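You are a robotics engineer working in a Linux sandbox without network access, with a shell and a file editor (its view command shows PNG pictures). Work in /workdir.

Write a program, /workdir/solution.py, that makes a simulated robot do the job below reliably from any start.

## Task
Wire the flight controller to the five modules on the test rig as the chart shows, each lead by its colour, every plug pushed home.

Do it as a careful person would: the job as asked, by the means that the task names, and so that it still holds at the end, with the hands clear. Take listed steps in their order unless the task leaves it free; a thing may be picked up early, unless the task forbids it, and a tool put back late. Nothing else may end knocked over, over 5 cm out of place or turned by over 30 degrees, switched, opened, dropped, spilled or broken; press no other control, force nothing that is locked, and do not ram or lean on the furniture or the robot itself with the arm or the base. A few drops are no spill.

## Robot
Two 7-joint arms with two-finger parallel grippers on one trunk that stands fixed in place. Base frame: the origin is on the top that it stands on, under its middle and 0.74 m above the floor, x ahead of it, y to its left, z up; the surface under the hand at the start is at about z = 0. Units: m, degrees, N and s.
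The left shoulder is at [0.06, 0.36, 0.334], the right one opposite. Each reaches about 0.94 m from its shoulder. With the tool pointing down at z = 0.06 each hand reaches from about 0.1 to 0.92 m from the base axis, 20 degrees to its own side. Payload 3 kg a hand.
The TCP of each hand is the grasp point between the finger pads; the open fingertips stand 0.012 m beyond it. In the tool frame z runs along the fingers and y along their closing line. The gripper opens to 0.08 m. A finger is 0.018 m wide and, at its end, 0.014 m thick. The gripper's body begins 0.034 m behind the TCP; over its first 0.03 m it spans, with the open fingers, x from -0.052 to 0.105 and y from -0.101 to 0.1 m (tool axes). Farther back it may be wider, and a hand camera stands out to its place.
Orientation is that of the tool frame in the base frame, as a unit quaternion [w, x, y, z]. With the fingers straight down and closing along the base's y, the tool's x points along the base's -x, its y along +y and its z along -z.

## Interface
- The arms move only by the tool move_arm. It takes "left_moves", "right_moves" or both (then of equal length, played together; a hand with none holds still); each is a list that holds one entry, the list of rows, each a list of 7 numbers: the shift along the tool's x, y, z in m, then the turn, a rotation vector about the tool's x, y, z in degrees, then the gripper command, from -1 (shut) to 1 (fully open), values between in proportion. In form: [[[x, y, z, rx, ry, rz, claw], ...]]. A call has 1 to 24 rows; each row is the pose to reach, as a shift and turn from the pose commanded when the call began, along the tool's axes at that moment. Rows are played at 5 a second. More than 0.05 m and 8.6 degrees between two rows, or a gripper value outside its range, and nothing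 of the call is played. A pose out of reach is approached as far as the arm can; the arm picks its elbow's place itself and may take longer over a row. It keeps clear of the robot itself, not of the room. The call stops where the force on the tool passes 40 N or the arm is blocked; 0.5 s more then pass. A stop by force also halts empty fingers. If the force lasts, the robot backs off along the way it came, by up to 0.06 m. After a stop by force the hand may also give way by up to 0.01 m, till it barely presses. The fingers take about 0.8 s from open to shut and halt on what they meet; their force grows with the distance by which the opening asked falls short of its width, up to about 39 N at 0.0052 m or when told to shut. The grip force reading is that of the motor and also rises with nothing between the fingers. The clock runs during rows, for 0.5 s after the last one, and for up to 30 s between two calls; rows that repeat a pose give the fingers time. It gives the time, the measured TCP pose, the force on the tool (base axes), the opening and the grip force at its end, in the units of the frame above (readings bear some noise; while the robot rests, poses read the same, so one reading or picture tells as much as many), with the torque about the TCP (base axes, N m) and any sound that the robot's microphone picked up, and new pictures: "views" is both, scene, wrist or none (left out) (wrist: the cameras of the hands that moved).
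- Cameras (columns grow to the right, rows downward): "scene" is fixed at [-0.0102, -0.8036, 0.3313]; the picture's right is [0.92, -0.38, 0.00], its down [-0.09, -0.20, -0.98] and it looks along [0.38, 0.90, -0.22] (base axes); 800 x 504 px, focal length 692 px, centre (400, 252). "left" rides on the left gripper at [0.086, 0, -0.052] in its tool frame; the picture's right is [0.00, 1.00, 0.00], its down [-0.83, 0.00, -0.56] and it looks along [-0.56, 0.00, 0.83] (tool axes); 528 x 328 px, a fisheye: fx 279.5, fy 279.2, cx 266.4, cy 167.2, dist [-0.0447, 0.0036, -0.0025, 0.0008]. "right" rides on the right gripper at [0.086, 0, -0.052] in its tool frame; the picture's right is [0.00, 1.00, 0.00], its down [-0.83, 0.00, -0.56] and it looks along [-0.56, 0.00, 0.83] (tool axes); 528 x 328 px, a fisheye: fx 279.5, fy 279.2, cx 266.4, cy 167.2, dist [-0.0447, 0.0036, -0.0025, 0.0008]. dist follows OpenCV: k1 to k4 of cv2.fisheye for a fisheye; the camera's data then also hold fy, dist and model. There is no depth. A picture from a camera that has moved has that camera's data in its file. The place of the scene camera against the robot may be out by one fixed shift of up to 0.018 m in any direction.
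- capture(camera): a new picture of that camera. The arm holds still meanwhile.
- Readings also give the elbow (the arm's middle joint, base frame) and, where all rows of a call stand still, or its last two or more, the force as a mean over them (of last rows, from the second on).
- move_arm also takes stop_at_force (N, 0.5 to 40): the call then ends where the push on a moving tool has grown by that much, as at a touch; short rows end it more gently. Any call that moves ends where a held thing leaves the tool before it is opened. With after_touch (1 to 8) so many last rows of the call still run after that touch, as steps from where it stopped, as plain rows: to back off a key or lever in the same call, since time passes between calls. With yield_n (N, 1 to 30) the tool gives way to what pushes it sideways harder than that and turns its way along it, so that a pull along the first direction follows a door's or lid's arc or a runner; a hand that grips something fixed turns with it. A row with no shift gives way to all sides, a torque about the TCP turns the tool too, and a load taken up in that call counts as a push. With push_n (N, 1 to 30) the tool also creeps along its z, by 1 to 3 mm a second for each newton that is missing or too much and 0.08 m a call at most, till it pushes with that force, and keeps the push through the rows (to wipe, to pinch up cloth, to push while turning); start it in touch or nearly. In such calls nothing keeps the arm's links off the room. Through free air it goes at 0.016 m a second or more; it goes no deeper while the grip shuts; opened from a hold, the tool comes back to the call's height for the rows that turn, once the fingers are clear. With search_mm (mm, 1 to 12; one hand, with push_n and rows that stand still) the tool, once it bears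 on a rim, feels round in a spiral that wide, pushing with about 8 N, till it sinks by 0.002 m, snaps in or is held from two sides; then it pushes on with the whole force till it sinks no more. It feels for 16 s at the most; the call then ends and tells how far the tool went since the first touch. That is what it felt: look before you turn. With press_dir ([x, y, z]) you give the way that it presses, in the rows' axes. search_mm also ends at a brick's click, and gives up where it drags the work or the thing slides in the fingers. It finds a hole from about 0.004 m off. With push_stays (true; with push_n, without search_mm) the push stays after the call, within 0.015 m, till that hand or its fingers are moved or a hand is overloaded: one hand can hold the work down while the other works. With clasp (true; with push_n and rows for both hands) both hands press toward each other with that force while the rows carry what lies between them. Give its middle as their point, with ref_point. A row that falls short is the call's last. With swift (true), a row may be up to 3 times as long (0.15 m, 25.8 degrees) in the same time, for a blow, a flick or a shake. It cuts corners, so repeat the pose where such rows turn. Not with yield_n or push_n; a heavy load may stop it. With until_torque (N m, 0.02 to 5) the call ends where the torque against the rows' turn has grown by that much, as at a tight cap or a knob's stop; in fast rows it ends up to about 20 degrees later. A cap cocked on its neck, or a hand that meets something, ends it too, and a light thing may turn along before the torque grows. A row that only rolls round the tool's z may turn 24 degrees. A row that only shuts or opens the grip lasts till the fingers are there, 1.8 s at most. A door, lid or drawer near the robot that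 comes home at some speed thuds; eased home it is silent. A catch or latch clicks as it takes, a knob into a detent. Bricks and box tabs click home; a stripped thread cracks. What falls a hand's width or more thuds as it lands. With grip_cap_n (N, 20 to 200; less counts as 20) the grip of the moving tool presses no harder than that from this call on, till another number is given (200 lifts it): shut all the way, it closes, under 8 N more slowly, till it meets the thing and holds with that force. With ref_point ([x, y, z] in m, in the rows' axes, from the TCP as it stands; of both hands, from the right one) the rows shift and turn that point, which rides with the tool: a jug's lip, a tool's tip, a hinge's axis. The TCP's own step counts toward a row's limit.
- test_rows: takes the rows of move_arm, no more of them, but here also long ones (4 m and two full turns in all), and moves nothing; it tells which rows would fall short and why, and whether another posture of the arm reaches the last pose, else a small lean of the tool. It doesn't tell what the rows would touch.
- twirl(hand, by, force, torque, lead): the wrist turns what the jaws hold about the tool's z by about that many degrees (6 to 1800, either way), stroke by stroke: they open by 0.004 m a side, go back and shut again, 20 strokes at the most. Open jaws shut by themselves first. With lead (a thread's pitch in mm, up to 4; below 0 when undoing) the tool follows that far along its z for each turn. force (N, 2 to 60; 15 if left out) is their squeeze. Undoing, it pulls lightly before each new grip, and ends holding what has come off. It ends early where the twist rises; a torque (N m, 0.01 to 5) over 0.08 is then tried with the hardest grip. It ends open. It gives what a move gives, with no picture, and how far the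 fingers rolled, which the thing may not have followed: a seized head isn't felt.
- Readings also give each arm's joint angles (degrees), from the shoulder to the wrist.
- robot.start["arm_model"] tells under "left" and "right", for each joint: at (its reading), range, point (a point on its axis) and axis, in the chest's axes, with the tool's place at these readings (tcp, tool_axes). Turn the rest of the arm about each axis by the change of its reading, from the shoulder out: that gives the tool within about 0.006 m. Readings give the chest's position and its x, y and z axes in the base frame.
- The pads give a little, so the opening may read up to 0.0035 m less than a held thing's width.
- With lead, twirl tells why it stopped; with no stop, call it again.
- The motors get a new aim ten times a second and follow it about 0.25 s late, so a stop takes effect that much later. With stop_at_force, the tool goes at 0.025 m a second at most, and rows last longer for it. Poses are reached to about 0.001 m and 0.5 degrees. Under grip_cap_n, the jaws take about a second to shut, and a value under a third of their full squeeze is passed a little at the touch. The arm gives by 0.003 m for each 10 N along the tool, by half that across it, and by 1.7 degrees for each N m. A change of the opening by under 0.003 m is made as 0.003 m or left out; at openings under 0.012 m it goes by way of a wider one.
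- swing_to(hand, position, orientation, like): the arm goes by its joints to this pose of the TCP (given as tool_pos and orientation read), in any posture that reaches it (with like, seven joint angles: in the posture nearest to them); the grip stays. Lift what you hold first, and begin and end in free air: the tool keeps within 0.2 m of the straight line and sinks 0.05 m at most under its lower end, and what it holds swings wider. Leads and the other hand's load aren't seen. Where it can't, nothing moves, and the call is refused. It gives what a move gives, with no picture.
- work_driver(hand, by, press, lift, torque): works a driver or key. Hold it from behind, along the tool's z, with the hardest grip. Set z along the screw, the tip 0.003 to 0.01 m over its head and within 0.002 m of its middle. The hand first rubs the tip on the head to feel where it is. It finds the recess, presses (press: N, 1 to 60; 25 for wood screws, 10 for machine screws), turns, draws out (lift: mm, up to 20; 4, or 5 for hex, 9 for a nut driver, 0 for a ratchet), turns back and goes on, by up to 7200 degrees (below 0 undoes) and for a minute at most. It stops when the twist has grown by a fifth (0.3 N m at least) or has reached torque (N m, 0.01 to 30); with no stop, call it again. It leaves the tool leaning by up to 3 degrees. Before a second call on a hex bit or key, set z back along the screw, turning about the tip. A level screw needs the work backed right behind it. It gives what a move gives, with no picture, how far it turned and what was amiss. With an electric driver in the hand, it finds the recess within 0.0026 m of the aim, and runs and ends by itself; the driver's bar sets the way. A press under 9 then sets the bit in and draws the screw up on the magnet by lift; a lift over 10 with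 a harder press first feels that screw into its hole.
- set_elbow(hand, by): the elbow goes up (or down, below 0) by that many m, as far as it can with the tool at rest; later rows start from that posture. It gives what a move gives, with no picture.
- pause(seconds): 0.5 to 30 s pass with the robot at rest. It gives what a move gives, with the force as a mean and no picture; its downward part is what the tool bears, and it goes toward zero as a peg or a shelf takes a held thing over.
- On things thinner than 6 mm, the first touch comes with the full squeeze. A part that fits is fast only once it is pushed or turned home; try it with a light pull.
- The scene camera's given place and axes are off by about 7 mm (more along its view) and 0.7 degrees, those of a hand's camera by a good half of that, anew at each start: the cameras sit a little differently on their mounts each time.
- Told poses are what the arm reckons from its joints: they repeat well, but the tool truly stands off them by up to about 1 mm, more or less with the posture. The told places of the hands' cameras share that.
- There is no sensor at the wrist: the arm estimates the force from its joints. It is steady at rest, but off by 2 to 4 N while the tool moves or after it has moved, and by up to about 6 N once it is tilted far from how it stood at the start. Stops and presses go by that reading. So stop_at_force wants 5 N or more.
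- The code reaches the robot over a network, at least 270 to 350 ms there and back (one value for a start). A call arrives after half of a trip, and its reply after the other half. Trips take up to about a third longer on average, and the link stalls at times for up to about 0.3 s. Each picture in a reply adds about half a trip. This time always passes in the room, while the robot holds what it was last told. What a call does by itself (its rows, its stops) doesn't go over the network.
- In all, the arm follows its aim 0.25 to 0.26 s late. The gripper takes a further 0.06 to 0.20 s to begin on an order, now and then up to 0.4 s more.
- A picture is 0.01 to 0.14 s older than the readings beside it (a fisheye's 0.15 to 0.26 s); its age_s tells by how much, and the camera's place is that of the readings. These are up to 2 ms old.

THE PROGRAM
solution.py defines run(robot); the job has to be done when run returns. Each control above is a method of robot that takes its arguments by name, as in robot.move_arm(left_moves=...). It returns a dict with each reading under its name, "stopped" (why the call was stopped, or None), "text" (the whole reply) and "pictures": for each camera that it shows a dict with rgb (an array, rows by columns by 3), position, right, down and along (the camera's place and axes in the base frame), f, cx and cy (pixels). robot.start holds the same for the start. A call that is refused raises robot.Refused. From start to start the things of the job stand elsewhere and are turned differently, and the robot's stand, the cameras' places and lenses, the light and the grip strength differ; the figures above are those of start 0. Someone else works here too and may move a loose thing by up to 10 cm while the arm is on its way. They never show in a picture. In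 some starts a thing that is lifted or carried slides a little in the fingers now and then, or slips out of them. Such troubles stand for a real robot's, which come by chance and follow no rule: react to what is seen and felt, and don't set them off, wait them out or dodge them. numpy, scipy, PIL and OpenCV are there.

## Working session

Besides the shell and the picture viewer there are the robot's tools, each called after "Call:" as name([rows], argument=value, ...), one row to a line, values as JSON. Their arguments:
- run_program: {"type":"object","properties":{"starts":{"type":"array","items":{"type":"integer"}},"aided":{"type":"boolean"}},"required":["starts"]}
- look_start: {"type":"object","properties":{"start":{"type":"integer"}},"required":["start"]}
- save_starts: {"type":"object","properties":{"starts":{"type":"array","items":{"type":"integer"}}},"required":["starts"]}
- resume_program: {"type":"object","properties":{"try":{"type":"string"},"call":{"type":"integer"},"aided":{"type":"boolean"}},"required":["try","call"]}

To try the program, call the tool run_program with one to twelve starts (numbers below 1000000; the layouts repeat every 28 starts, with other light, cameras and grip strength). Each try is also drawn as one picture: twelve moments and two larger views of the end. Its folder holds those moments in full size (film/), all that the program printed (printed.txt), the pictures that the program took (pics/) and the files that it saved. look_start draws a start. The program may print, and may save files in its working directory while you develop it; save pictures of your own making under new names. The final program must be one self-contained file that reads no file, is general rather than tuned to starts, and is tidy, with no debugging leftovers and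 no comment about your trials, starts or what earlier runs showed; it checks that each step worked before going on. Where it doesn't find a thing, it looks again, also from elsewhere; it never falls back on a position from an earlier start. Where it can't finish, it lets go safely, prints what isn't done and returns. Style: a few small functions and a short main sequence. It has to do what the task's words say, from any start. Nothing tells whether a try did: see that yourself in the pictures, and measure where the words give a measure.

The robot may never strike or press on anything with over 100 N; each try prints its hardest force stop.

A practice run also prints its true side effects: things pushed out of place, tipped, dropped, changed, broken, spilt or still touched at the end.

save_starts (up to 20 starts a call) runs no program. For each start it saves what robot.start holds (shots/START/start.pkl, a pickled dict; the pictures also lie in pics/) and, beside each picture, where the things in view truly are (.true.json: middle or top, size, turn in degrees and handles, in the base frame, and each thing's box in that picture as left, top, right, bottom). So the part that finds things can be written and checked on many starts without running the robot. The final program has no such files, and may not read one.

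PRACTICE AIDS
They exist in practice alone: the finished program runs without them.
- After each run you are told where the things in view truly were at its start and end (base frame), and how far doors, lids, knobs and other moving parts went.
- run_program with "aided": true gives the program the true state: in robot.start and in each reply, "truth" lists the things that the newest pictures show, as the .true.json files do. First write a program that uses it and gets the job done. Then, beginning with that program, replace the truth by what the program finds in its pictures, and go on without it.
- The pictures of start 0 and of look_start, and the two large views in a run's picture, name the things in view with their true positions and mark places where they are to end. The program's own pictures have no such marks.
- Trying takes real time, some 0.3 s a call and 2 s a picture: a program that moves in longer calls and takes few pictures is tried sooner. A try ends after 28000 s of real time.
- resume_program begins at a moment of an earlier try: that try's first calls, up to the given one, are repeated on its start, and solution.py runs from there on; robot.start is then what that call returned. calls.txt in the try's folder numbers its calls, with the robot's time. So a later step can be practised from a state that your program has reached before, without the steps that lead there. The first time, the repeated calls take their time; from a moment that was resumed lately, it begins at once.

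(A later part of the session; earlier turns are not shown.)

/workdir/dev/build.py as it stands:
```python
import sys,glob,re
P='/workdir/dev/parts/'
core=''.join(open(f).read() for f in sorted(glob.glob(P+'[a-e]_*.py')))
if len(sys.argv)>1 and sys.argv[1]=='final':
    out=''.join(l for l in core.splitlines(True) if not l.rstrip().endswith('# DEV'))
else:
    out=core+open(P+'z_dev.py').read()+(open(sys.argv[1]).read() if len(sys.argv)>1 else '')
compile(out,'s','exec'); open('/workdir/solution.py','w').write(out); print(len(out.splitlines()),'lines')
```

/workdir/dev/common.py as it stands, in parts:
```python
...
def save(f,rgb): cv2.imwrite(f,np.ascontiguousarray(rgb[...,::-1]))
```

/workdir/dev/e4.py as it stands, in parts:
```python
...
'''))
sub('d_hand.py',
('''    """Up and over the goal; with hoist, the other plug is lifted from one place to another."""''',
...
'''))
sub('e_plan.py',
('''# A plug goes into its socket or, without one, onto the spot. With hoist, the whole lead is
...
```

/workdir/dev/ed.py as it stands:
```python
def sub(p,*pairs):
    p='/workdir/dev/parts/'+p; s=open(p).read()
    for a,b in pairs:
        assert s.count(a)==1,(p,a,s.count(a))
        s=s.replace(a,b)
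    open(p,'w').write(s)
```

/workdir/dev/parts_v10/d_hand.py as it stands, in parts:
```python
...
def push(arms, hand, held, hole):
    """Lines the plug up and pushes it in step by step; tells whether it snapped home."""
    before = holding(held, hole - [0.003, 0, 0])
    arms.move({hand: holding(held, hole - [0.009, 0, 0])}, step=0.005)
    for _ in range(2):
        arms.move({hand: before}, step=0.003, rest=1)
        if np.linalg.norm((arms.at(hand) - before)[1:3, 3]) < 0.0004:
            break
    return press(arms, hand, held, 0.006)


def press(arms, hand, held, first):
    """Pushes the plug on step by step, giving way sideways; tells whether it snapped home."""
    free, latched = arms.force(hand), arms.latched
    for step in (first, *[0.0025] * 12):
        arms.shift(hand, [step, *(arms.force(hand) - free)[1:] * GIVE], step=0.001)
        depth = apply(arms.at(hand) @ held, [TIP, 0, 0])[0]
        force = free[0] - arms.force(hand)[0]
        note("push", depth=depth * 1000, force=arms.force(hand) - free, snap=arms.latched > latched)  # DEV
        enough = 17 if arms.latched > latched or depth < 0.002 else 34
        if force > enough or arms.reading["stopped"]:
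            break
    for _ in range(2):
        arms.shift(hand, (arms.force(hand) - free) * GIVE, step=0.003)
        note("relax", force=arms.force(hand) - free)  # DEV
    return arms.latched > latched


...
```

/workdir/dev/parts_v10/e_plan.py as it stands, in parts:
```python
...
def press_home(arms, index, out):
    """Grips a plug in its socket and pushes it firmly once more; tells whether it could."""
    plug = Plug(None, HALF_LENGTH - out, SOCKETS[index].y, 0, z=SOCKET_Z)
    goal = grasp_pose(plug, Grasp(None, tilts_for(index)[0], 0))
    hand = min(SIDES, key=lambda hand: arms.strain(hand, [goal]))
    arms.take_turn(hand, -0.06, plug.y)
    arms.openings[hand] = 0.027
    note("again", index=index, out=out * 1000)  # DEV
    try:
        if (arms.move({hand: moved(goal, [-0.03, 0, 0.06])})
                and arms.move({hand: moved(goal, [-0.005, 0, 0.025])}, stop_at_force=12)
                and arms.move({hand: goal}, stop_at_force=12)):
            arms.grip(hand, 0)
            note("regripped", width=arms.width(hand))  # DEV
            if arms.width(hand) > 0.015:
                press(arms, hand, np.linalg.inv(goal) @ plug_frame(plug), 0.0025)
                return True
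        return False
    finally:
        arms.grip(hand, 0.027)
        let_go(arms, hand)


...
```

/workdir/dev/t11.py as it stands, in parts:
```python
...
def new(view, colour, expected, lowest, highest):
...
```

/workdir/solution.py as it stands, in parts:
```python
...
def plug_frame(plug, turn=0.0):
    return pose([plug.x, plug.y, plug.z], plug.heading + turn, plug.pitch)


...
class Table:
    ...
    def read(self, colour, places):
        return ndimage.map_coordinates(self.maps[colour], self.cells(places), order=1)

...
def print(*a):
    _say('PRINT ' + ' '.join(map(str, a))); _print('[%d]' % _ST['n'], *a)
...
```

```bash
cd /workdir && python3 - <<'EOF'
exec(open('dev/ed.py').read())
sub('d_hand.py',
 ("    return press(arms, hand, held, 0.006)\n","    return press(arms, hand, held, 0.006, 34)\n"),
 ('''def press(arms, hand, held, first):
    """Pushes the plug on step by step, giving way sideways; tells whether it snapped home."""''',
  '''def press(arms, hand, held, first, firm):
    """Pushes the plug on step by step, up to firm newtons and giving way sideways;
    tells whether it snapped home."""'''),
 ("depth < 0.002 else 34","depth < 0.002 else firm"))
sub('e_plan.py',("@ plug_frame(plug), 0.0025)","@ plug_frame(plug), 0.0025, 25)"))
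EOF
mkdir -p dev/parts_v11 && cp dev/parts/* dev/parts_v11/ && python3 dev/build.py final && grep -n "note(\|DEV" solution.py; awk 'length>100' solution.py; grep -n "#" solution.py | cut -c1-130; sed -n '/^def press(/,/^def plug_in/p' solution.py; sed -n '/^def press_home/,$p' solution.py; python3 -c "import solution; print('ok')"
```

```text
1298 lines
18:SHOULDERS = {"left": (0.06, 0.36, 0.334), "right": (0.06, -0.36, 0.334)}  # in the base frame
19:WRIST = (0, 0, -0.207)  # in the tool's frame
23:# The rig's sockets from left to right; tilt is how far the hand has to lean back there
24:# to pass under what stands on the module.
33:# A plug's frame lies in the middle of its body, with x toward the metal tip.
43:# ---------------------------------------------------------------- geometry
96:# ---------------------------------------------------------------- pictures
154:# ---------------------------------------------------------------- arms
286:# ---------------------------------------------------------------- the rig
402:# ---------------------------------------------------------------- the chart
442:# ---------------------------------------------------------------- plugs on the table
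551:# ---------------------------------------------------------------- picking up and laying down
554:# A lead is lifted by one plug till the hand is over top; its other plug comes down at landing.
834:# ---------------------------------------------------------------- pushing a plug in
836:GIVE = 0.0002  # metres that the hand is shifted to shed a newton of load
942:# ---------------------------------------------------------------- what to do next
944:# A plug goes into its socket or, without one, onto the spot.
1163:# ---------------------------------------------------------------- the job
def press(arms, hand, held, first, firm):
    """Pushes the plug on step by step, up to firm newtons and giving way sideways;
    tells whether it snapped home."""
    free, latched = arms.force(hand), arms.latched
    for step in (first, *[0.0025] * 12):
        arms.shift(hand, [step, *(arms.force(hand) - free)[1:] * GIVE], step=0.001)
        depth = apply(arms.at(hand) @ held, [TIP, 0, 0])[0]
        force = free[0] - arms.force(hand)[0]
        enough = 17 if arms.latched > latched or depth < 0.002 else firm
        if force > enough or arms.reading["stopped"]:
            break
    for _ in range(2):
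        arms.shift(hand, (arms.force(hand) - free) * GIVE, step=0.003)
    return arms.latched > latched


def plug_in(arms, hand, colour, index, held):
def press_home(arms, index, out):
    """Grips a plug in its socket and pushes it firmly once more; tells whether it could."""
    plug = Plug(None, HALF_LENGTH - out, SOCKETS[index].y, 0, z=SOCKET_Z)
    goal = grasp_pose(plug, Grasp(None, tilts_for(index)[0], 0))
    hand = min(SIDES, key=lambda hand: arms.strain(hand, [goal]))
    arms.take_turn(hand, -0.06, plug.y)
    arms.openings[hand] = 0.027
    try:
        if (arms.move({hand: moved(goal, [-0.03, 0, 0.06])})
                and arms.move({hand: moved(goal, [-0.005, 0, 0.025])}, stop_at_force=12)
                and arms.move({hand: goal}, stop_at_force=12)):
            arms.grip(hand, 0)
            if arms.width(hand) > 0.015:
                press(arms, hand, np.linalg.inv(goal) @ plug_frame(plug), 0.0025, 25)
                return True
        return False
    finally:
        arms.grip(hand, 0.027)
        let_go(arms, hand)


def wire(arms, wiring, seated, pressed):
    """Works plug by plug, each time from a new look, and notes the sockets that hold a plug in
    seated. As moving a lead tugs at the others, all plugs are pressed again at the end."""
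    failures, misses, colour = defaultdict(list), 0, None
    for rounds_left in range(50, -1, -1):
        table, outs = survey(arms, wiring, (misses + len(failures[colour])) % 3)
        seated.update(outs)
        if arms.latched < len(seated):
            seated.intersection_update(outs)
        planner = Planner(arms, table, wiring, seated)
        if not rounds_left or misses > 3 or not planner.unwired and seated <= pressed:
            return
        misses += 1
        try:
            if not planner.unwired:
                pressed.update(index for index in sorted(seated - pressed)
                               if press_home(arms, index, outs.get(index, 2 * HALF_LENGTH)))
            elif planner.loose and (len(planner.loose) == len(planner.unwired) or misses > 2):
                misses, colour = 0, planner.next_lead(failures)
                pressed.clear()
                advance(arms, planner, colour, failures[colour])
        except (Setback, arms.robot.Refused) as setback:
            print(f"Trying again: {setback}.")


def report(seated, pressed):
    troubles = {"Not plugged in": set(range(len(SOCKETS))) - seated,
                "Not checked for being home": seated - pressed}
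    for trouble, indices in troubles.items():
        if indices:
            print(f"{trouble}: {', '.join(SOCKETS[index].name for index in sorted(indices))}.")
    if not any(troubles.values()):
        print("All five leads are plugged in and pushed home.")


def run(robot):
    arms, seated, pressed = Arms(robot), set(), set()
    try:
        find_rig(arms)
        wire(arms, read_chart(arms), seated, pressed)
    except (Setback, robot.Refused) as setback:
        print(f"Giving up: {setback}.")
    for hand in SIDES:
        arms.step_aside(hand)
    report(seated, pressed)
ok
```

Call:
run_program(starts=[252,254,256,259,261,262,265,266,268,269,271,272])

```text
start 252: the program ran to its end; ended at 1883 s after 734 calls; force stops 0; side effects: none; picture: runs/041_start252/film.png
truly, at the start (base frame, m): yellow lead middle [0.162, -0.032, 0.003]; yellow plug middle [0.277, 0.013, 0.007], turned -94.0 degrees; yellow plug middle [0.27, -0.091, 0.007], turned -94.0 degrees; blue lead middle [0.137, 0.163, 0.004]; blue plug middle [0.224, 0.254, 0.007], turned -68.0 degrees; blue plug middle [0.259, 0.156, 0.007], turned -68.0 degrees; red lead middle [0.237, 0.146, 0.003]; red plug middle [0.346, 0.205, 0.007], turned -87.0 degrees; red plug middle [0.352, 0.101, 0.007], turned -86.0 degrees; green lead middle [0.236, -0.216, 0.003]; green plug middle [0.359, -0.2, 0.007], turned -107.0 degrees; green plug middle [0.328, -0.299, 0.007], turned -107.0 degrees; white lead middle [0.254, -0.047, 0.009]; white plug middle [0.348, 0.028, 0.007], turned -76.0 degrees; white plug middle [0.372, -0.073, 0.007], turned -76.0 degrees; wiring chart middle [0.619, 0.0, 0.133], turned -90.0 degrees
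truly, at the end (base frame, m): yellow lead middle [0.306, -0.015, 0.014]; yellow plug middle [0.402, 0.105, 0.036], turned -89.0 degrees; yellow plug middle [0.402, -0.135, 0.036], turned -90.0 degrees; blue lead middle [0.309, 0.145, 0.025]; blue plug middle [0.402, 0.27, 0.036], turned 91.0 degrees; blue plug middle [0.402, 0.065, 0.036], turned -89.0 degrees; red lead middle [0.323, -0.128, 0.025]; red plug middle [0.402, 0.025, 0.036], turned -90.0 degrees; red plug middle [0.402, -0.285, 0.036], turned -90.0 degrees; green lead middle [0.3, 0.088, 0.014]; green plug middle [0.402, 0.185, 0.036], turned -89.0 degrees; green plug middle [0.402, -0.015, 0.036], turned -90.0 degrees; white lead middle [0.297, -0.127, 0.016]; white plug middle [0.402, -0.055, 0.036], turned -90.0 degrees; white plug middle [0.402, -0.21, 0.036], turned -90.0 degrees
All five leads are plugged in and pushed home.

start 254: the program ran to its end; ended at 2067 s after 784 calls; force stops 1, the hardest at 40 N; side effects: none; picture: runs/041_start254/film.png
truly, at the start (base frame, m): yellow lead middle [0.207, -0.174, 0.004]; yellow plug middle [0.33, -0.188, 0.007], turned -121.0 degrees; yellow plug middle [0.276, -0.276, 0.007], turned -123.0 degrees; blue lead middle [0.239, 0.099, 0.004]; blue plug middle [0.352, 0.149, 0.007], turned -91.0 degrees; blue plug middle [0.351, 0.045, 0.007], turned -91.0 degrees; red lead middle [0.266, 0.057, 0.003]; red plug middle [0.383, 0.1, 0.007], turned -93.0 degrees; red plug middle [0.374, -0.004, 0.007], turned -95.0 degrees; green lead middle [0.245, -0.303, 0.003]; green plug middle [0.363, -0.265, 0.007], turned -97.0 degrees; green plug middle [0.351, -0.368, 0.007], turned -97.0 degrees; white lead middle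 [0.275, -0.117, 0.003]; white plug middle [0.374, -0.043, 0.007], turned -78.0 degrees; white plug middle [0.395, -0.145, 0.007], turned -78.0 degrees; wiring chart middle [0.669, -0.1, 0.133], turned -90.0 degrees
truly, at the end (base frame, m): yellow lead middle [0.356, -0.113, 0.016]; yellow plug middle [0.452, 0.005, 0.036], turned -90.0 degrees; yellow plug middle [0.452, -0.235, 0.036], turned -90.0 degrees; blue lead middle [0.35, 0.063, 0.017]; blue plug middle [0.452, 0.17, 0.036], turned -90.0 degrees; blue plug middle [0.452, -0.035, 0.036], turned -90.0 degrees; red lead middle [0.373, -0.232, 0.025]; red plug middle [0.452, -0.075, 0.036], turned -90.0 degrees; red plug middle [0.452, -0.385, 0.036], turned -90.0 degrees; green lead middle [0.35, -0.018, 0.015]; green plug middle [0.452, 0.085, 0.036], turned -90.0 degrees; green plug middle [0.452, -0.115, 0.036], turned -90.0 degrees; white lead middle [0.346, -0.232, 0.017]; white plug middle [0.452, -0.155, 0.036], turned -90.0 degrees; white plug middle [0.452, -0.31, 0.036], turned -90.0 degrees
Trying again: the fingers did not close on the blue plug's sides.
Trying again: the red plug is no longer where it was.
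All five leads are plugged in and pushed home.

start 256: the program ran to its end; ended at 1964 s after 730 calls; force stops 0; side effects: none; picture: runs/041_start256/film.png
truly, at the start (base frame, m): yellow lead middle [0.189, -0.147, 0.003]; yellow plug middle [0.312, -0.129, 0.007], turned -106.0 degrees; yellow plug middle [0.282, -0.23, 0.007], turned -108.0 degrees; blue lead middle [0.243, 0.237, 0.003]; blue plug middle [0.346, 0.305, 0.007], turned -81.0 degrees; blue plug middle [0.362, 0.202, 0.007], turned -81.0 degrees; red lead middle [0.228, 0.093, 0.003]; red plug middle [0.336, 0.153, 0.007], turned -86.0 degrees; red plug middle [0.343, 0.049, 0.007], turned -86.0 degrees; green lead middle [0.275, -0.272, 0.003]; green plug middle [0.397, -0.289, 0.007], turned -124.0 degrees; green plug middle [0.341, -0.377, 0.007], turned -123.0 degrees; white lead middle [0.288, -0.096, 0.003]; white plug middle [0.361, -0.063, 0.007], turned -62.0 degrees; white plug middle [0.41, -0.154, 0.007], turned -62.0 degrees; wiring chart middle [0.667, -0.081, 0.133], turned -91.0 degrees
truly, at the end (base frame, m): yellow lead middle [0.356, -0.064, 0.015]; yellow plug middle [0.452, 0.055, 0.036], turned -90.0 degrees; yellow plug middle [0.452, -0.185, 0.036], turned -90.0 degrees; blue lead middle [0.35, 0.113, 0.017]; blue plug middle [0.452, 0.22, 0.036], turned -90.0 degrees; blue plug middle [0.452, 0.015, 0.036], turned -90.0 degrees; red lead middle [0.375, -0.181, 0.02]; red plug middle [0.452, -0.025, 0.036], turned -90.0 degrees; red plug middle [0.452, -0.335, 0.036], turned -90.0 degrees; green lead middle [0.35, 0.033, 0.015]; green plug middle [0.452, 0.135, 0.036], turned -90.0 degrees; green plug middle [0.452, -0.065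, 0.036], turned -90.0 degrees; white lead middle [0.368, -0.139, 0.017]; white plug middle [0.452, -0.105, 0.036], turned -90.0 degrees; white plug middle [0.452, -0.26, 0.036], turned -90.0 degrees
All five leads are plugged in and pushed home.

start 259: the program ran to its end; ended at 2103 s after 766 calls; force stops 0; side effects: none; picture: runs/041_start259/film.png
truly, at the start (base frame, m): yellow lead middle [0.258, -0.294, 0.004]; yellow plug middle [0.373, -0.246, 0.007], turned -91.0 degrees; yellow plug middle [0.368, -0.349, 0.007], turned -93.0 degrees; blue lead middle [0.185, 0.163, 0.003]; blue plug middle [0.302, 0.203, 0.007], turned -96.0 degrees; blue plug middle [0.291, 0.1, 0.007], turned -96.0 degrees; red lead middle [0.261, -0.072, 0.003]; red plug middle [0.32, 0.035, 0.007], turned -54.0 degrees; red plug middle [0.389, -0.053, 0.007], turned -59.0 degrees; green lead middle [0.317, -0.526, 0.003]; green plug middle [0.397, -0.431, 0.007], turned -65.0 degrees; green plug middle [0.441, -0.525, 0.007], turned -65.0 degrees; white lead middle [0.248, -0.191, 0.005]; white plug middle [0.336, -0.108, 0.007], turned -75.0 degrees; white plug middle [0.374, -0.205, 0.007], turned -71.0 degrees; wiring chart middle [0.669, -0.139, 0.133], turned -91.0 degrees
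truly, at the end (base frame, m): yellow lead middle [0.357, -0.164, 0.013]; yellow plug middle [0.452, -0.045, 0.036], turned -90.0 degrees; yellow plug middle [0.452, -0.285, 0.036], turned -90.0 degrees; blue lead middle [0.35, 0.015, 0.018]; blue plug middle [0.452, 0.12, 0.036], turned -90.0 degrees; blue plug middle [0.452, -0.085, 0.036], turned -90.0 degrees; red lead middle [0.372, -0.283, 0.039]; red plug middle [0.452, -0.125, 0.036], turned -90.0 degrees; red plug middle [0.452, -0.435, 0.036], turned -90.0 degrees; green lead middle [0.354, -0.047, 0.021]; green plug middle [0.452, 0.035, 0.036], turned -90.0 degrees; green plug middle [0.452, -0.165, 0.036], turned 90.0 degrees; white lead middle [0.367, -0.294, 0.034]; white plug middle [0.452, -0.205, 0.036], turned -90.0 degrees; white plug middle [0.452, -0.36, 0.036], turned 90.0 degrees
All five leads are plugged in and pushed home.

start 261: the program ran to its end; ended at 2090 s after 802 calls; force stops 1, the hardest at 40 N; side effects: none; picture: runs/041_start261/film.png
truly, at the start (base frame, m): yellow lead middle [0.227, -0.183, 0.003]; yellow plug middle [0.345, -0.147, 0.007], turned -98.0 degrees; yellow plug middle [0.331, -0.25, 0.007], turned -98.0 degrees; blue lead middle [0.191, 0.157, 0.003]; blue plug middle [0.298, 0.219, 0.007], turned -85.0 degrees; blue plug middle [0.308, 0.115, 0.007], turned -85.0 degrees; red lead middle [0.238, 0.021, 0.004]; red plug middle [0.348, 0.063, 0.007], turned -97.0 degrees; red plug middle [0.352, -0.038, 0.007], turned -95.0 degrees; green lead middle [0.294, -0.306, 0.003]; green plug middle [0.42, -0.305, 0.007], turned -116.0 degrees; green plug middle [0.374, -0.399, 0.007], turned -116.0 degrees; white lead middle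 [0.284, 0.008, 0.003]; white plug middle [0.413, 0.042, 0.007], turned -97.0 degrees; white plug middle [0.373, -0.065, 0.007], turned -96.0 degrees; wiring chart middle [0.669, -0.05, 0.133], turned -90.0 degrees
truly, at the end (base frame, m): yellow lead middle [0.356, -0.065, 0.016]; yellow plug middle [0.452, 0.055, 0.036], turned -90.0 degrees; yellow plug middle [0.452, -0.185, 0.036], turned -90.0 degrees; blue lead middle [0.357, 0.135, 0.024]; blue plug middle [0.452, 0.22, 0.036], turned -90.0 degrees; blue plug middle [0.452, 0.015, 0.036], turned 90.0 degrees; red lead middle [0.374, -0.181, 0.022]; red plug middle [0.452, -0.025, 0.036], turned -89.0 degrees; red plug middle [0.452, -0.335, 0.036], turned -90.0 degrees; green lead middle [0.353, 0.022, 0.022]; green plug middle [0.452, 0.135, 0.036], turned 90.0 degrees; green plug middle [0.452, -0.065, 0.036], turned -90.0 degrees; white lead middle [0.346, -0.186, 0.014]; white plug middle [0.452, -0.105, 0.036], turned -90.0 degrees; white plug middle [0.452, -0.26, 0.036], turned -90.0 degrees
All five leads are plugged in and pushed home.

start 262: the program ran to its end; ended at 1938 s after 733 calls; force stops 0; side effects: none; picture: runs/041_start262/film.png
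truly, at the start (base frame, m): yellow lead middle [0.247, -0.141, 0.004]; yellow plug middle [0.331, -0.05, 0.007], turned -67.0 degrees; yellow plug middle [0.37, -0.146, 0.007], turned -68.0 degrees; blue lead middle [0.35, 0.324, 0.003]; blue plug middle [0.473, 0.311, 0.007], turned -121.0 degrees; blue plug middle [0.42, 0.221, 0.007], turned -121.0 degrees; red lead middle [0.254, 0.088, 0.003]; red plug middle [0.338, 0.178, 0.007], turned -68.0 degrees; red plug middle [0.377, 0.082, 0.007], turned -68.0 degrees; green lead middle [0.26, -0.301, 0.003]; green plug middle [0.38, -0.331, 0.007], turned -129.0 degrees; green plug middle [0.315, -0.412, 0.007], turned -129.0 degrees; white lead middle [0.224, -0.041, 0.003]; white plug middle [0.35, 0.013, 0.007], turned -90.0 degrees; white plug middle [0.321, -0.097, 0.007], turned -84.0 degrees; wiring chart middle [0.669, -0.05, 0.133], turned -90.0 degrees
truly, at the end (base frame, m): yellow lead middle [0.356, -0.063, 0.015]; yellow plug middle [0.452, 0.055, 0.036], turned -90.0 degrees; yellow plug middle [0.452, -0.185, 0.036], turned -90.0 degrees; blue lead middle [0.353, 0.105, 0.022]; blue plug middle [0.452, 0.22, 0.036], turned 90.0 degrees; blue plug middle [0.452, 0.015, 0.036], turned -90.0 degrees; red lead middle [0.374, -0.179, 0.025]; red plug middle [0.452, -0.025, 0.036], turned -89.0 degrees; red plug middle [0.452, -0.335, 0.036], turned -90.0 degrees; green lead middle [0.354, 0.053, 0.022]; green plug middle [0.452, 0.135, 0.036], turned -90.0 degrees; green plug middle [0.452, -0.065, 0.036], turned 90.0 degrees; white lead middle [0.346, -0.183, 0.013]; white plug middle [0.452, -0.105, 0.036], turned -90.0 degrees; white plug middle [0.452, -0.26, 0.036], turned -90.0 degrees
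All five leads are plugged in and pushed home.

start 265: the program ran to its end; ended at 2122 s after 774 calls; force stops 0; side effects: none; picture: runs/041_start265/film.png
truly, at the start (base frame, m): yellow lead middle [0.222, -0.196, 0.003]; yellow plug middle [0.329, -0.133, 0.007], turned -84.0 degrees; yellow plug middle [0.339, -0.237, 0.007], turned -84.0 degrees; blue lead middle [0.179, 0.183, 0.003]; blue plug middle [0.289, 0.239, 0.007], turned -87.0 degrees; blue plug middle [0.293, 0.136, 0.007], turned -91.0 degrees; red lead middle [0.216, 0.066, 0.004]; red plug middle [0.34, 0.087, 0.007], turned -106.0 degrees; red plug middle [0.31, -0.013, 0.008], turned -105.0 degrees; green lead middle [0.256, -0.328, 0.003]; green plug middle [0.367, -0.273, 0.007], turned -89.0 degrees; green plug middle [0.37, -0.377, 0.007], turned -89.0 degrees; white lead middle [0.301, -0.041, 0.003]; white plug middle [0.42, -0.007, 0.007], turned -99.0 degrees; white plug middle [0.404, -0.109, 0.007], turned -99.0 degrees; wiring chart middle [0.664, -0.09, 0.133], turned -90.0 degrees
truly, at the end (base frame, m): yellow lead middle [0.356, -0.115, 0.015]; yellow plug middle [0.452, 0.005, 0.036], turned -90.0 degrees; yellow plug middle [0.452, -0.235, 0.036], turned -90.0 degrees; blue lead middle [0.35, 0.069, 0.016]; blue plug middle [0.452, 0.17, 0.036], turned -90.0 degrees; blue plug middle [0.452, -0.035, 0.036], turned -90.0 degrees; red lead middle [0.375, -0.23, 0.021]; red plug middle [0.452, -0.075, 0.036], turned -89.0 degrees; red plug middle [0.452, -0.385, 0.036], turned -90.0 degrees; green lead middle [0.35, -0.011, 0.015]; green plug middle [0.452, 0.085, 0.036], turned -90.0 degrees; green plug middle [0.452, -0.115, 0.036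], turned -90.0 degrees; white lead middle [0.346, -0.231, 0.014]; white plug middle [0.452, -0.155, 0.036], turned -90.0 degrees; white plug middle [0.452, -0.31, 0.036], turned -90.0 degrees
Trying again: the fingers did not close on the red plug's sides.
All five leads are plugged in and pushed home.

start 266: the program ran to its end; ended at 3105 s after 1242 calls; force stops 0; side effects: none; picture: runs/041_start266/film.png
truly, at the start (base frame, m): yellow lead middle [0.218, -0.205, 0.003]; yellow plug middle [0.317, -0.129, 0.007], turned -77.0 degrees; yellow plug middle [0.339, -0.231, 0.007], turned -77.0 degrees; blue lead middle [0.233, 0.208, 0.004]; blue plug middle [0.314, 0.307, 0.007], turned -61.0 degrees; blue plug middle [0.35, 0.213, 0.007], turned -59.0 degrees; red lead middle [0.282, 0.114, 0.004]; red plug middle [0.395, 0.165, 0.007], turned -90.0 degrees; red plug middle [0.394, 0.06, 0.007], turned -91.0 degrees; green lead middle [0.261, -0.4, 0.003]; green plug middle [0.371, -0.343, 0.007], turned -87.0 degrees; green plug middle [0.376, -0.447, 0.007], turned -87.0 degrees; white lead middle [0.281, -0.064, 0.003]; white plug middle [0.388, -0.026, 0.007], turned -87.0 degrees; white plug middle [0.394, -0.13, 0.007], turned -87.0 degrees; wiring chart middle [0.669, -0.05, 0.133], turned -90.0 degrees
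truly, at the end (base frame, m): yellow lead middle [0.357, -0.068, 0.015]; yellow plug middle [0.452, 0.055, 0.036], turned -90.0 degrees; yellow plug middle [0.452, -0.185, 0.036], turned -90.0 degrees; blue lead middle [0.352, 0.115, 0.013]; blue plug middle [0.452, 0.22, 0.036], turned -90.0 degrees; blue plug middle [0.452, 0.015, 0.036], turned -90.0 degrees; red lead middle [0.427, -0.19, 0.029]; red plug middle [0.452, -0.025, 0.036], turned 90.0 degrees; red plug middle [0.452, -0.335, 0.036], turned -90.0 degrees; green lead middle [0.358, 0.057, 0.026]; green plug middle [0.452, 0.135, 0.036], turned -90.0 degrees; green plug middle [0.452, -0.065, 0.036], turned 90.0 degrees; white lead middle [0.348, -0.163, 0.016]; white plug middle [0.452, -0.105, 0.036], turned -90.0 degrees; white plug middle [0.452, -0.26, 0.036], turned -90.0 degrees
Trying again: the fingers did not close on the red plug's sides.
Trying again: the fingers did not close on the red plug's sides.
Trying again: the fingers did not close on the cord.
Trying again: the hand did not get to where the lead goes.
Trying again: the red plug sits at a bad angle in the fingers.
Trying again: the red plug did not go into POWER.
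Trying again: the blue plug sits at a bad angle in the fingers.
Trying again: the red plug did not go into POWER.
All five leads are plugged in and pushed home.

start 268: the program ran to its end; ended at 2049 s after 771 calls; force stops 0; side effects: none; picture: runs/041_start268/film.png
truly, at the start (base frame, m): yellow lead middle [0.264, -0.345, 0.003]; yellow plug middle [0.361, -0.269, 0.007], turned -77.0 degrees; yellow plug middle [0.385, -0.37, 0.007], turned -77.0 degrees; blue lead middle [0.279, 0.2, 0.003]; blue plug middle [0.398, 0.233, 0.007], turned -99.0 degrees; blue plug middle [0.381, 0.131, 0.007], turned -99.0 degrees; red lead middle [0.278, -0.013, 0.003]; red plug middle [0.362, 0.078, 0.007], turned -67.0 degrees; red plug middle [0.402, -0.018, 0.007], turned -67.0 degrees; green lead middle [0.249, -0.489, 0.003]; green plug middle [0.366, -0.447, 0.007], turned -95.0 degrees; green plug middle [0.357, -0.55, 0.007], turned -95.0 degrees; white lead middle [0.258, -0.187, 0.003]; white plug middle [0.359, -0.116, 0.007], turned -80.0 degrees; white plug middle [0.378, -0.218, 0.007], turned -80.0 degrees; wiring chart middle [0.664, -0.13, 0.133], turned -89.0 degrees
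truly, at the end (base frame, m): yellow lead middle [0.356, -0.165, 0.014]; yellow plug middle [0.452, -0.045, 0.036], turned -90.0 degrees; yellow plug middle [0.452, -0.285, 0.036], turned -90.0 degrees; blue lead middle [0.35, 0.012, 0.018]; blue plug middle [0.452, 0.12, 0.036], turned -90.0 degrees; blue plug middle [0.452, -0.085, 0.036], turned -90.0 degrees; red lead middle [0.374, -0.279, 0.021]; red plug middle [0.452, -0.125, 0.036], turned -90.0 degrees; red plug middle [0.452, -0.435, 0.036], turned -90.0 degrees; green lead middle [0.35, -0.065, 0.014]; green plug middle [0.452, 0.035, 0.036], turned -90.0 degrees; green plug middle [0.452, -0.165, 0.036], turned -90.0 degrees; white lead middle [0.346, -0.283, 0.013]; white plug middle [0.452, -0.205, 0.036], turned -90.0 degrees; white plug middle [0.452, -0.36, 0.036], turned -90.0 degrees
Trying again: something was in the way of the fingers.
Trying again: the fingers did not close on the blue plug's sides.
All five leads are plugged in and pushed home.

start 269: the program ran to its end; ended at 1986 s after 755 calls; force stops 0; side effects: none; picture: runs/041_start269/film.png
truly, at the start (base frame, m): yellow lead middle [0.199, -0.202, 0.005]; yellow plug middle [0.294, -0.129, 0.007], turned -75.0 degrees; yellow plug middle [0.325, -0.239, 0.007], turned -91.0 degrees; blue lead middle [0.164, 0.106, 0.004]; blue plug middle [0.256, 0.187, 0.007], turned -73.0 degrees; blue plug middle [0.287, 0.088, 0.008], turned -74.0 degrees; red lead middle [0.253, 0.102, 0.009]; red plug middle [0.362, 0.136, 0.007], turned -113.0 degrees; red plug middle [0.322, 0.04, 0.007], turned -113.0 degrees; green lead middle [0.242, -0.204, 0.004]; green plug middle [0.364, -0.185, 0.007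], turned -103.0 degrees; green plug middle [0.335, -0.286, 0.007], turned -103.0 degrees; white lead middle [0.299, -0.028, 0.003]; white plug middle [0.413, 0.023, 0.007], turned -92.0 degrees; white plug middle [0.409, -0.08, 0.007], turned -92.0 degrees; wiring chart middle [0.669, -0.05, 0.133], turned -90.0 degrees
truly, at the end (base frame, m): yellow lead middle [0.357, -0.066, 0.015]; yellow plug middle [0.452, 0.055, 0.036], turned -90.0 degrees; yellow plug middle [0.452, -0.185, 0.036], turned -90.0 degrees; blue lead middle [0.35, 0.114, 0.017]; blue plug middle [0.452, 0.22, 0.036], turned -90.0 degrees; blue plug middle [0.452, 0.015, 0.036], turned -90.0 degrees; red lead middle [0.383, -0.187, 0.03]; red plug middle [0.452, -0.025, 0.036], turned -90.0 degrees; red plug middle [0.452, -0.335, 0.036], turned -90.0 degrees; green lead middle [0.352, 0.024, 0.018]; green plug middle [0.452, 0.135, 0.036], turned 90.0 degrees; green plug middle [0.452, -0.065, 0.036], turned -90.0 degrees; white lead middle [0.345, -0.18, 0.015]; white plug middle [0.452, -0.105, 0.036], turned -90.0 degrees; white plug middle [0.452, -0.26, 0.036], turned -90.0 degrees
All five leads are plugged in and pushed home.

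start 271: the program ran to its end; ended at 1910 s after 730 calls; force stops 0; side effects: none; picture: runs/041_start271/film.png
truly, at the start (base frame, m): yellow lead middle [0.22, -0.177, 0.003]; yellow plug middle [0.33, -0.122, 0.007], turned -88.0 degrees; yellow plug middle [0.333, -0.226, 0.007], turned -88.0 degrees; blue lead middle [0.268, 0.246, 0.003]; blue plug middle [0.347, 0.342, 0.007], turned -64.0 degrees; blue plug middle [0.392, 0.248, 0.007], turned -64.0 degrees; red lead middle [0.253, 0.109, 0.003]; red plug middle [0.367, 0.159, 0.007], turned -91.0 degrees; red plug middle [0.365, 0.055, 0.007], turned -91.0 degrees; green lead middle [0.275, -0.384, 0.003]; green plug middle [0.382, -0.322, 0.007], turned -85.0 degrees; green plug middle [0.392, -0.425, 0.007], turned -85.0 degrees; white lead middle [0.291, -0.06, 0.003]; white plug middle [0.397, 0.0, 0.007], turned -83.0 degrees; white plug middle [0.409, -0.103, 0.007], turned -83.0 degrees; wiring chart middle [0.667, 0.003, 0.133], turned -90.0 degrees
truly, at the end (base frame, m): yellow lead middle [0.356, -0.064, 0.015]; yellow plug middle [0.452, 0.055, 0.036], turned -90.0 degrees; yellow plug middle [0.452, -0.185, 0.036], turned -90.0 degrees; blue lead middle [0.35, 0.113, 0.016]; blue plug middle [0.452, 0.22, 0.036], turned -89.0 degrees; blue plug middle [0.452, 0.015, 0.036], turned -90.0 degrees; red lead middle [0.374, -0.181, 0.023]; red plug middle [0.452, -0.025, 0.036], turned -90.0 degrees; red plug middle [0.452, -0.335, 0.036], turned -90.0 degrees; green lead middle [0.35, 0.037, 0.014]; green plug middle [0.452, 0.135, 0.036], turned -89.0 degrees; green plug middle [0.452, -0.065, 0.036], turned -90.0 degrees; white lead middle [0.346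, -0.181, 0.014]; white plug middle [0.452, -0.105, 0.036], turned -90.0 degrees; white plug middle [0.452, -0.26, 0.036], turned -90.0 degrees
All five leads are plugged in and pushed home.

start 272: the program ran to its end; ended at 1751 s after 620 calls; force stops 0; side effects: none; picture: runs/041_start272/film.png
truly, at the start (base frame, m): yellow lead middle [0.208, -0.106, 0.004]; yellow plug middle [0.311, -0.033, 0.007], turned -76.0 degrees; yellow plug middle [0.326, -0.135, 0.007], turned -80.0 degrees; blue lead middle [0.344, 0.354, 0.003]; blue plug middle [0.468, 0.347, 0.007], turned -118.0 degrees; blue plug middle [0.419, 0.255, 0.007], turned -118.0 degrees; red lead middle [0.249, 0.096, 0.003]; red plug middle [0.343, 0.177, 0.007], turned -74.0 degrees; red plug middle [0.371, 0.077, 0.007], turned -74.0 degrees; green lead middle [0.253, -0.312, 0.003]; green plug middle [0.376, -0.306, 0.007], turned -112.0 degrees; green plug middle [0.338, -0.402, 0.007], turned -112.0 degrees; white lead middle [0.252, -0.03, 0.003]; white plug middle [0.361, 0.029, 0.007], turned -87.0 degrees; white plug middle [0.366, -0.075, 0.007], turned -87.0 degrees; wiring chart middle [0.665, -0.069, 0.133], turned -89.0 degrees
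truly, at the end (base frame, m): yellow lead middle [0.356, -0.066, 0.014]; yellow plug middle [0.452, 0.055, 0.036], turned -89.0 degrees; yellow plug middle [0.452, -0.185, 0.036], turned -91.0 degrees; blue lead middle [0.356, 0.101, 0.025]; blue plug middle [0.452, 0.22, 0.036], turned 90.0 degrees; blue plug middle [0.452, 0.015, 0.036], turned -90.0 degrees; red lead middle [0.376, -0.179, 0.021]; red plug middle [0.452, -0.025, 0.036], turned -90.0 degrees; red plug middle [0.452, -0.335, 0.036], turned -90.0 degrees; green lead middle [0.354, 0.055, 0.017]; green plug middle [0.452, 0.135, 0.036], turned -90.0 degrees; green plug middle [0.452, -0.065, 0.036], turned 90.0 degrees; white lead middle [0.281, 0.547, 0.005]; white plug middle [0.208, 0.637, 0.007], turned -124.0 degrees; white plug middle [0.345, 0.619, 0.01], turned 135.0 degrees
Trying again: the fingers did not close on the white plug's sides.
Trying again: the fingers did not close on the white plug's sides.
Trying again: the fingers did not close on the white plug's sides.
Not plugged in: VTX, VIDEO.
Not checked for being home: GPS module, RADIO, CAM, GPS, BAT, RX, CAMERA, POWER.
```

View /workdir/runs/041_start272/film.png

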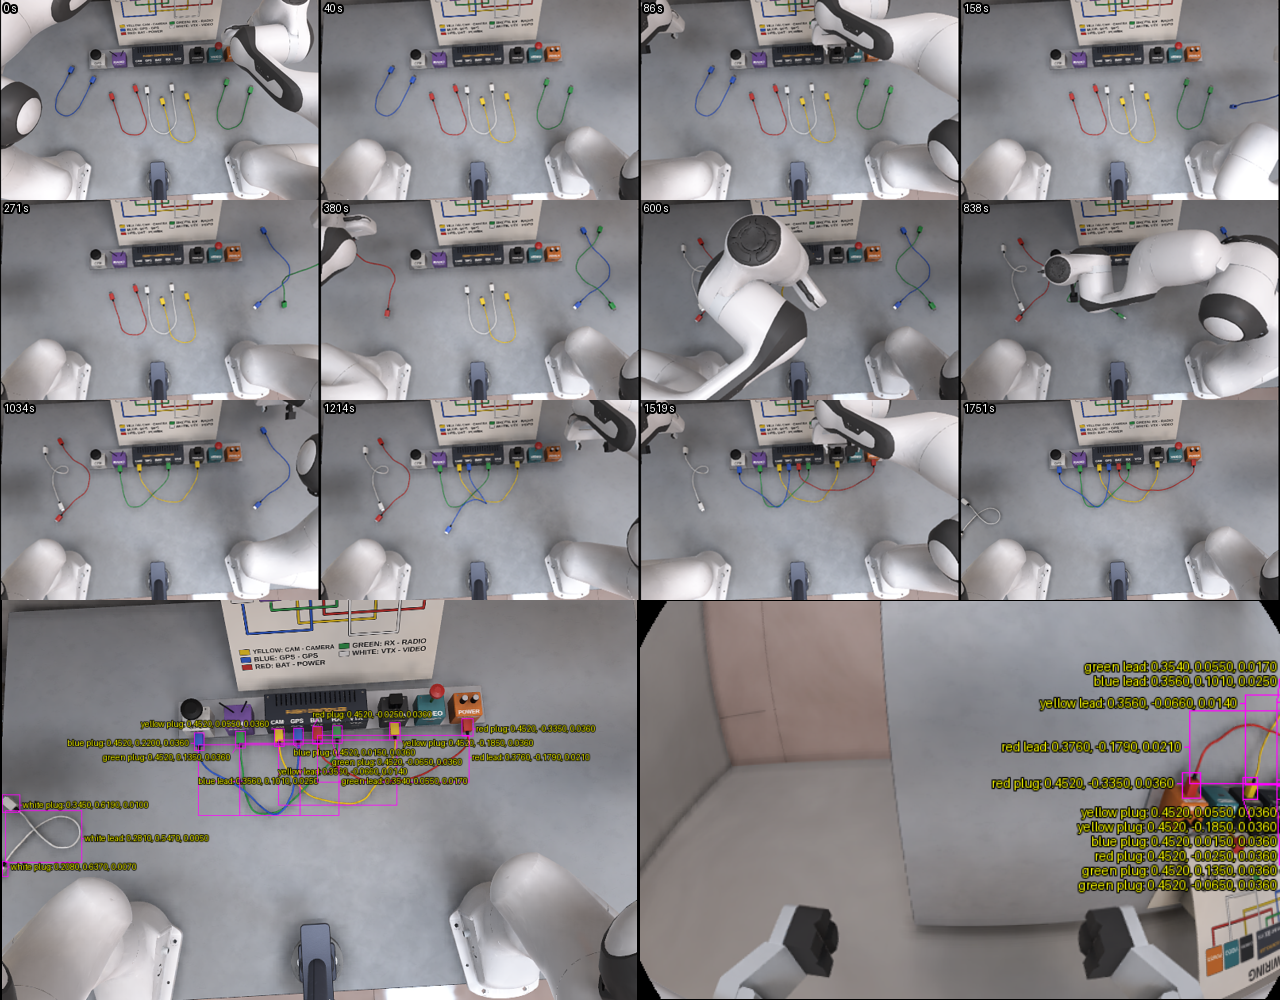

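```bash
cd /workdir && ls runs/041_start272/pics | wc -l; ls runs/041_start272/pics | tr '\n' ' ' | cut -c1-3000; echo; cat dev/mkx.py; cat dev/x_go.py; cat dev/sv.py
```

```text
398
000_left.json 000_left.png 000_right.json 000_right.png 000_scene.json 000_scene.png 002_left.json 002_left.png 002_right.json 002_right.png 006_left.json 006_left.png 007_left.json 007_left.png 009_left.json 009_left.png 010_left.json 010_left.png 012_left.json 012_left.png 013_left.json 013_left.png 014_left.json 014_left.png 016_left.json 016_left.png 017_left.json 017_left.png 024_right.json 024_right.png 026_right.json 026_right.png 027_right.json 027_right.png 029_right.json 029_right.png 030_right.json 030_right.png 032_right.json 032_right.png 033_right.json 033_right.png 035_right.json 035_right.png 036_right.json 036_right.png 041_right.json 041_right.png 046_left.json 046_left.png 046_right.json 046_right.png 047_left.json 047_left.png 047_right.json 047_right.png 049_left.json 049_left.png 049_right.json 049_right.png 053_right.json 053_right.png 087_left.json 087_left.png 087_right.json 087_right.png 088_left.json 088_left.png 088_right.json 088_right.png 089_left.json 089_left.png 089_right.json 089_right.png 093_right.json 093_right.png 123_left.json 123_left.png 123_right.json 123_right.png 124_left.json 124_left.png 124_right.json 124_right.png 125_left.json 125_left.png 125_right.json 125_right.png 129_left.json 129_left.png 158_left.json 158_left.png 158_right.json 158_right.png 159_left.json 159_left.png 159_right.json 159_right.png 160_left.json 160_left.png 160_right.json 160_right.png 164_left.json 164_left.png 192_left.json 192_left.png 192_right.json 192_right.png 193_left.json 193_left.png 193_right.json 193_right.png 195_left.json 195_left.png 195_right.json 195_right.png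 198_left.json 198_left.png 201_left.json 201_left.png 218_left.json 218_left.png 239_left.json 239_left.png 239_right.json 239_right.png 240_left.json 240_left.png 240_right.json 240_right.png 241_left.json 241_left.png 241_right.json 241_right.png 245_right.json 245_right.png 248_right.json 248_right.png 256_right.json 256_right.png 277_left.json 277_left.png 277_right.json 277_right.png 278_left.json 278_left.png 278_right.json 278_right.png 280_left.json 280_left.png 280_right.json 280_right.png 283_right.json 283_right.png 286_right.json 286_right.png 303_right.json 303_right.png 304_right.json 304_right.png 325_left.json 325_left.png 325_right.json 325_right.png 327_left.json 327_left.png 327_right.json 327_right.png 328_left.json 328_left.png 328_right.json 328_right.png 331_left.json 331_left.png 334_left.json 334_left.png 342_left.json 342_left.png 362_left.json 362_left.png 362_right.json 362_right.png 363_left.json 363_left.png 363_right.json 363_right.png 364_left.json 364_left.png 364_right.json 364_right.png 367_left.json 367_left.png 371_left.json 371_left.png 387_left.json 387_left.png 387_right.json 387_right.png 388_left.json 388_left.png 388_right.json 388_right.png 389_left.json 389_left.png 389_right.json 389_right.png 392_right.json 392_right.png 396_right.json 396_right.png 412_right.json 412_right.png 413_right.json 413_right.png

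# usage: mkx.py RUN exp.py : builds solution with an experiment that knows that run's calibration
exec(open('/workdir/dev/lib.py').read())
import subprocess
l=[l for l in load(sys.argv[1]) if l['tag']=='calibrated'][-1]
head='''
def resumed(robot):
    arms = Arms(_Proxy(robot)); arms.rig = np.array(%r); arms.mounts = {k: np.array(v) for k, v in %r.items()}
    return arms
WIRING = 'blue green yellow blue red green white yellow white red'.split()
def plug_truth(arms, colour, camera='scene'):
    d = arms.robot.capture(camera=camera); T = d.get('truth'); T = T['things'] if isinstance(T, dict) else T
    out = []
    for t in T or []:
        if t['name'] == colour + ' plug':
            p = apply(np.linalg.inv(arms.rig), t['centre']) * 1000
            out.append('(%%d,%%d,%%d yaw%%s tilt%%s z%%s)' %% (*p, t.get('yaw'), t.get('tilt'), t.get('foot_top_z')))
    return ' '.join(out)
'''%(l['rig'].tolist(),{k:v.tolist() for k,v in l['mounts'].items()})
open('/tmp/x.py','w').write(head+open(sys.argv[2]).read())
subprocess.run(['python3','/workdir/dev/build.py','/tmp/x.py'])
ROUNDS = 2
def run(robot):
    arms = resumed(robot); _ST['arms'] = arms
    progress = Progress()
    global survey
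    old = survey; count = [0]
    def survey(*a):
        count[0] += 1
        if count[0] > ROUNDS: raise Setback('end')
        r = old(*a)
        if count[0] == 1: arms.latched = len(r[1])
        return r
    try: wire(arms, WIRING, progress)
    except Setback: pass
    progress.report()
    for hand in SIDES: arms.step_aside(hand)
exec(open('/workdir/dev/lib.py').read())
# usage: sv.py RUN [survey|close|both] [from to]
L=load(sys.argv[1]); kind=sys.argv[2]; a,b=(int(sys.argv[3]),int(sys.argv[4])) if len(sys.argv)>3 else (0,9999)
ims=[]
for i,l in enumerate(L):
    if not a<=l['n']<=b or l['tag']!=kind: continue
    V=[mkview(v) for v in l['views']]
    if kind=='survey':
        lo,hi,c=(-0.34,-0.64),(0.22,0.64),0.0017; T=Table(V,lo,hi,c); P=[Plug(*p) for p in L[i+1].get('loose',[])] if i+1<len(L) else []
        ims.append(label(outline(photo(V,lo,hi,c),T,P),l['n']))
    else:
        p=Plug(*l['plug']); lo,hi,c=(p.x-.07,p.y-.07),(p.x+.07,p.y+.07),0.0004; T=Table(V,lo,hi,c)
        ims.append(label(outline(photo(V,lo,hi,c),T,[Plug(*q) for q in l['plugs']]),l['n']))
C.save('/workdir/pics/a.png',C.tile(ims[:12],2 if kind=='survey' else 4))
```

```bash
cd /workdir && ls runs/041_start272/pics/*.png | sed 's/.*\///' | awk -F_ '$1>=480' | tr '\n' ' '; echo; sed -n '520,620p' runs/041_start272/calls.txt | awk '{printf "%s:%s:%s ", $1,$2,substr($4,1,5)}'
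```

```text
495_left.png 495_right.png 496_left.png 496_right.png 497_left.png 497_right.png 500_left.png 503_left.png 519_left.png 540_left.png 540_right.png 541_left.png 541_right.png 542_left.png 542_right.png 546_right.png 549_right.png 558_right.png 559_right.png 560_right.png 579_left.png 579_right.png 580_left.png 580_right.png 582_left.png 582_right.png 585_left.png 588_left.png 604_left.png 604_right.png 605_left.png 605_right.png 606_left.png 606_right.png 609_left.png 612_left.png 629_left.png 629_right.png 630_left.png 630_right.png 631_left.png 631_right.png 634_left.png 656_left.png 656_right.png 657_left.png 657_right.png 659_left.png 659_right.png 662_left.png 662_right.png 663_left.png 663_right.png 664_left.png 664_right.png 667_left.png 667_right.png 668_left.png 668_right.png 669_left.png 669_right.png 672_left.png 672_right.png 673_left.png 673_right.png 674_left.png 674_right.png 677_left.png 677_right.png 678_left.png 678_right.png 679_left.png 679_right.png 
520:1512.6:swing 521:1515.3:move_ 522:1519.1:move_ 523:1522.0:move_ 524:1526.3:swing 525:1527.9:swing 526:1530.3:move_ 527:1530.9:test_ 528:1532.6:move_ 529:1534.5:move_ 530:1536.0:move_ 531:1537.8:move_ 532:1540.1:move_ 533:1541.7:move_ 534:1543.5:move_ 535:1545.5:move_ 536:1547.3:move_ 537:1549.5:move_ 538:1551.2:move_ 539:1553.0:move_ 540:1556.4:move_ 541:1557.4:move_ 542:1559.2:move_ 543:1561.0:swing 544:1562.8:swing 545:1566.2:move_ 546:1569.9:move_ 547:1572.9:move_ 548:1576.2:swing 549:1578.4:swing 550:1580.8:move_ 551:1581.4:test_ 552:1583.2:move_ 553:1585.2:move_ 554:1586.8:move_ 555:1588.6:move_ 556:1590.9:move_ 557:1592.5:move_ 558:1594.3:move_ 559:1596.1:move_ 560:1597.9:move_ 561:1600.1:move_ 562:1601.7:move_ 563:1603.5:move_ 564:1607.0:move_ 565:1608.1:move_ 566:1609.9:move_ 567:1611.5:swing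 568:1613.6:swing 569:1616.2:move_ 570:1620.0:move_ 571:1623.0:move_ 572:1626.4:swing 573:1628.0:swing 574:1630.5:move_ 575:1633.1:move_ 576:1634.3:swing 577:1634.6:test_ 578:1636.5:move_ 579:1638.3:move_ 580:1640.7:move_ 581:1642.3:move_ 582:1644.2:move_ 583:1646.5:move_ 584:1649.6:move_ 585:1653.3:move_ 586:1661.0:move_ 587:1663.5:move_ 588:1665.9:move_ 589:1667.7:move_ 590:1669.5:move_ 591:1671.4:move_ 592:1672.4:move_ 593:1674.5:swing 594:1676.7:move_ 595:1678.8:swing 596:1681.4:move_ 597:1685.2:move_ 598:1688.2:move_ 599:1690.8:swing 600:1693.2:swing 601:1695.8:move_ 602:1699.6:move_ 603:1702.5:move_ 604:1705.2:swing 605:1706.6:swing 606:1709.2:move_ 607:1713.0:move_ 608:1715.9:move_ 609:1718.9:swing 610:1720.8:swing 611:1723.4:move_ 612:1727.2:move_ 613:1730.2:move_ 614:1732.7:swing 615:1735.1:swing 616:1737.7:move_ 617:1741.5:move_ 618:1744.5:move_ 619:1748.7:swing 620:1750.6:swing 
```

```bash
cd /workdir && python3 - <<'EOF'
from PIL import Image, ImageDraw
names='579_left 580_left 585_left 588_left 604_left 605_left 609_left 612_left 629_left 630_left 634_left 656_left 662_left 667_left 672_left 677_left'.split()
W,H=396,246
im=Image.new('RGB',(W*4,H*4))
for i,n in enumerate(names):
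    p=Image.open(f'runs/041_start272/pics/{n}.png').convert('RGB').resize((W,H))
    ImageDraw.Draw(p).text((5,5),n,fill=(255,255,0))
    im.paste(p,(W*(i%4),H*(i//4)))
im.save('pics/a.png')
EOF
```

```text
(no output)
```

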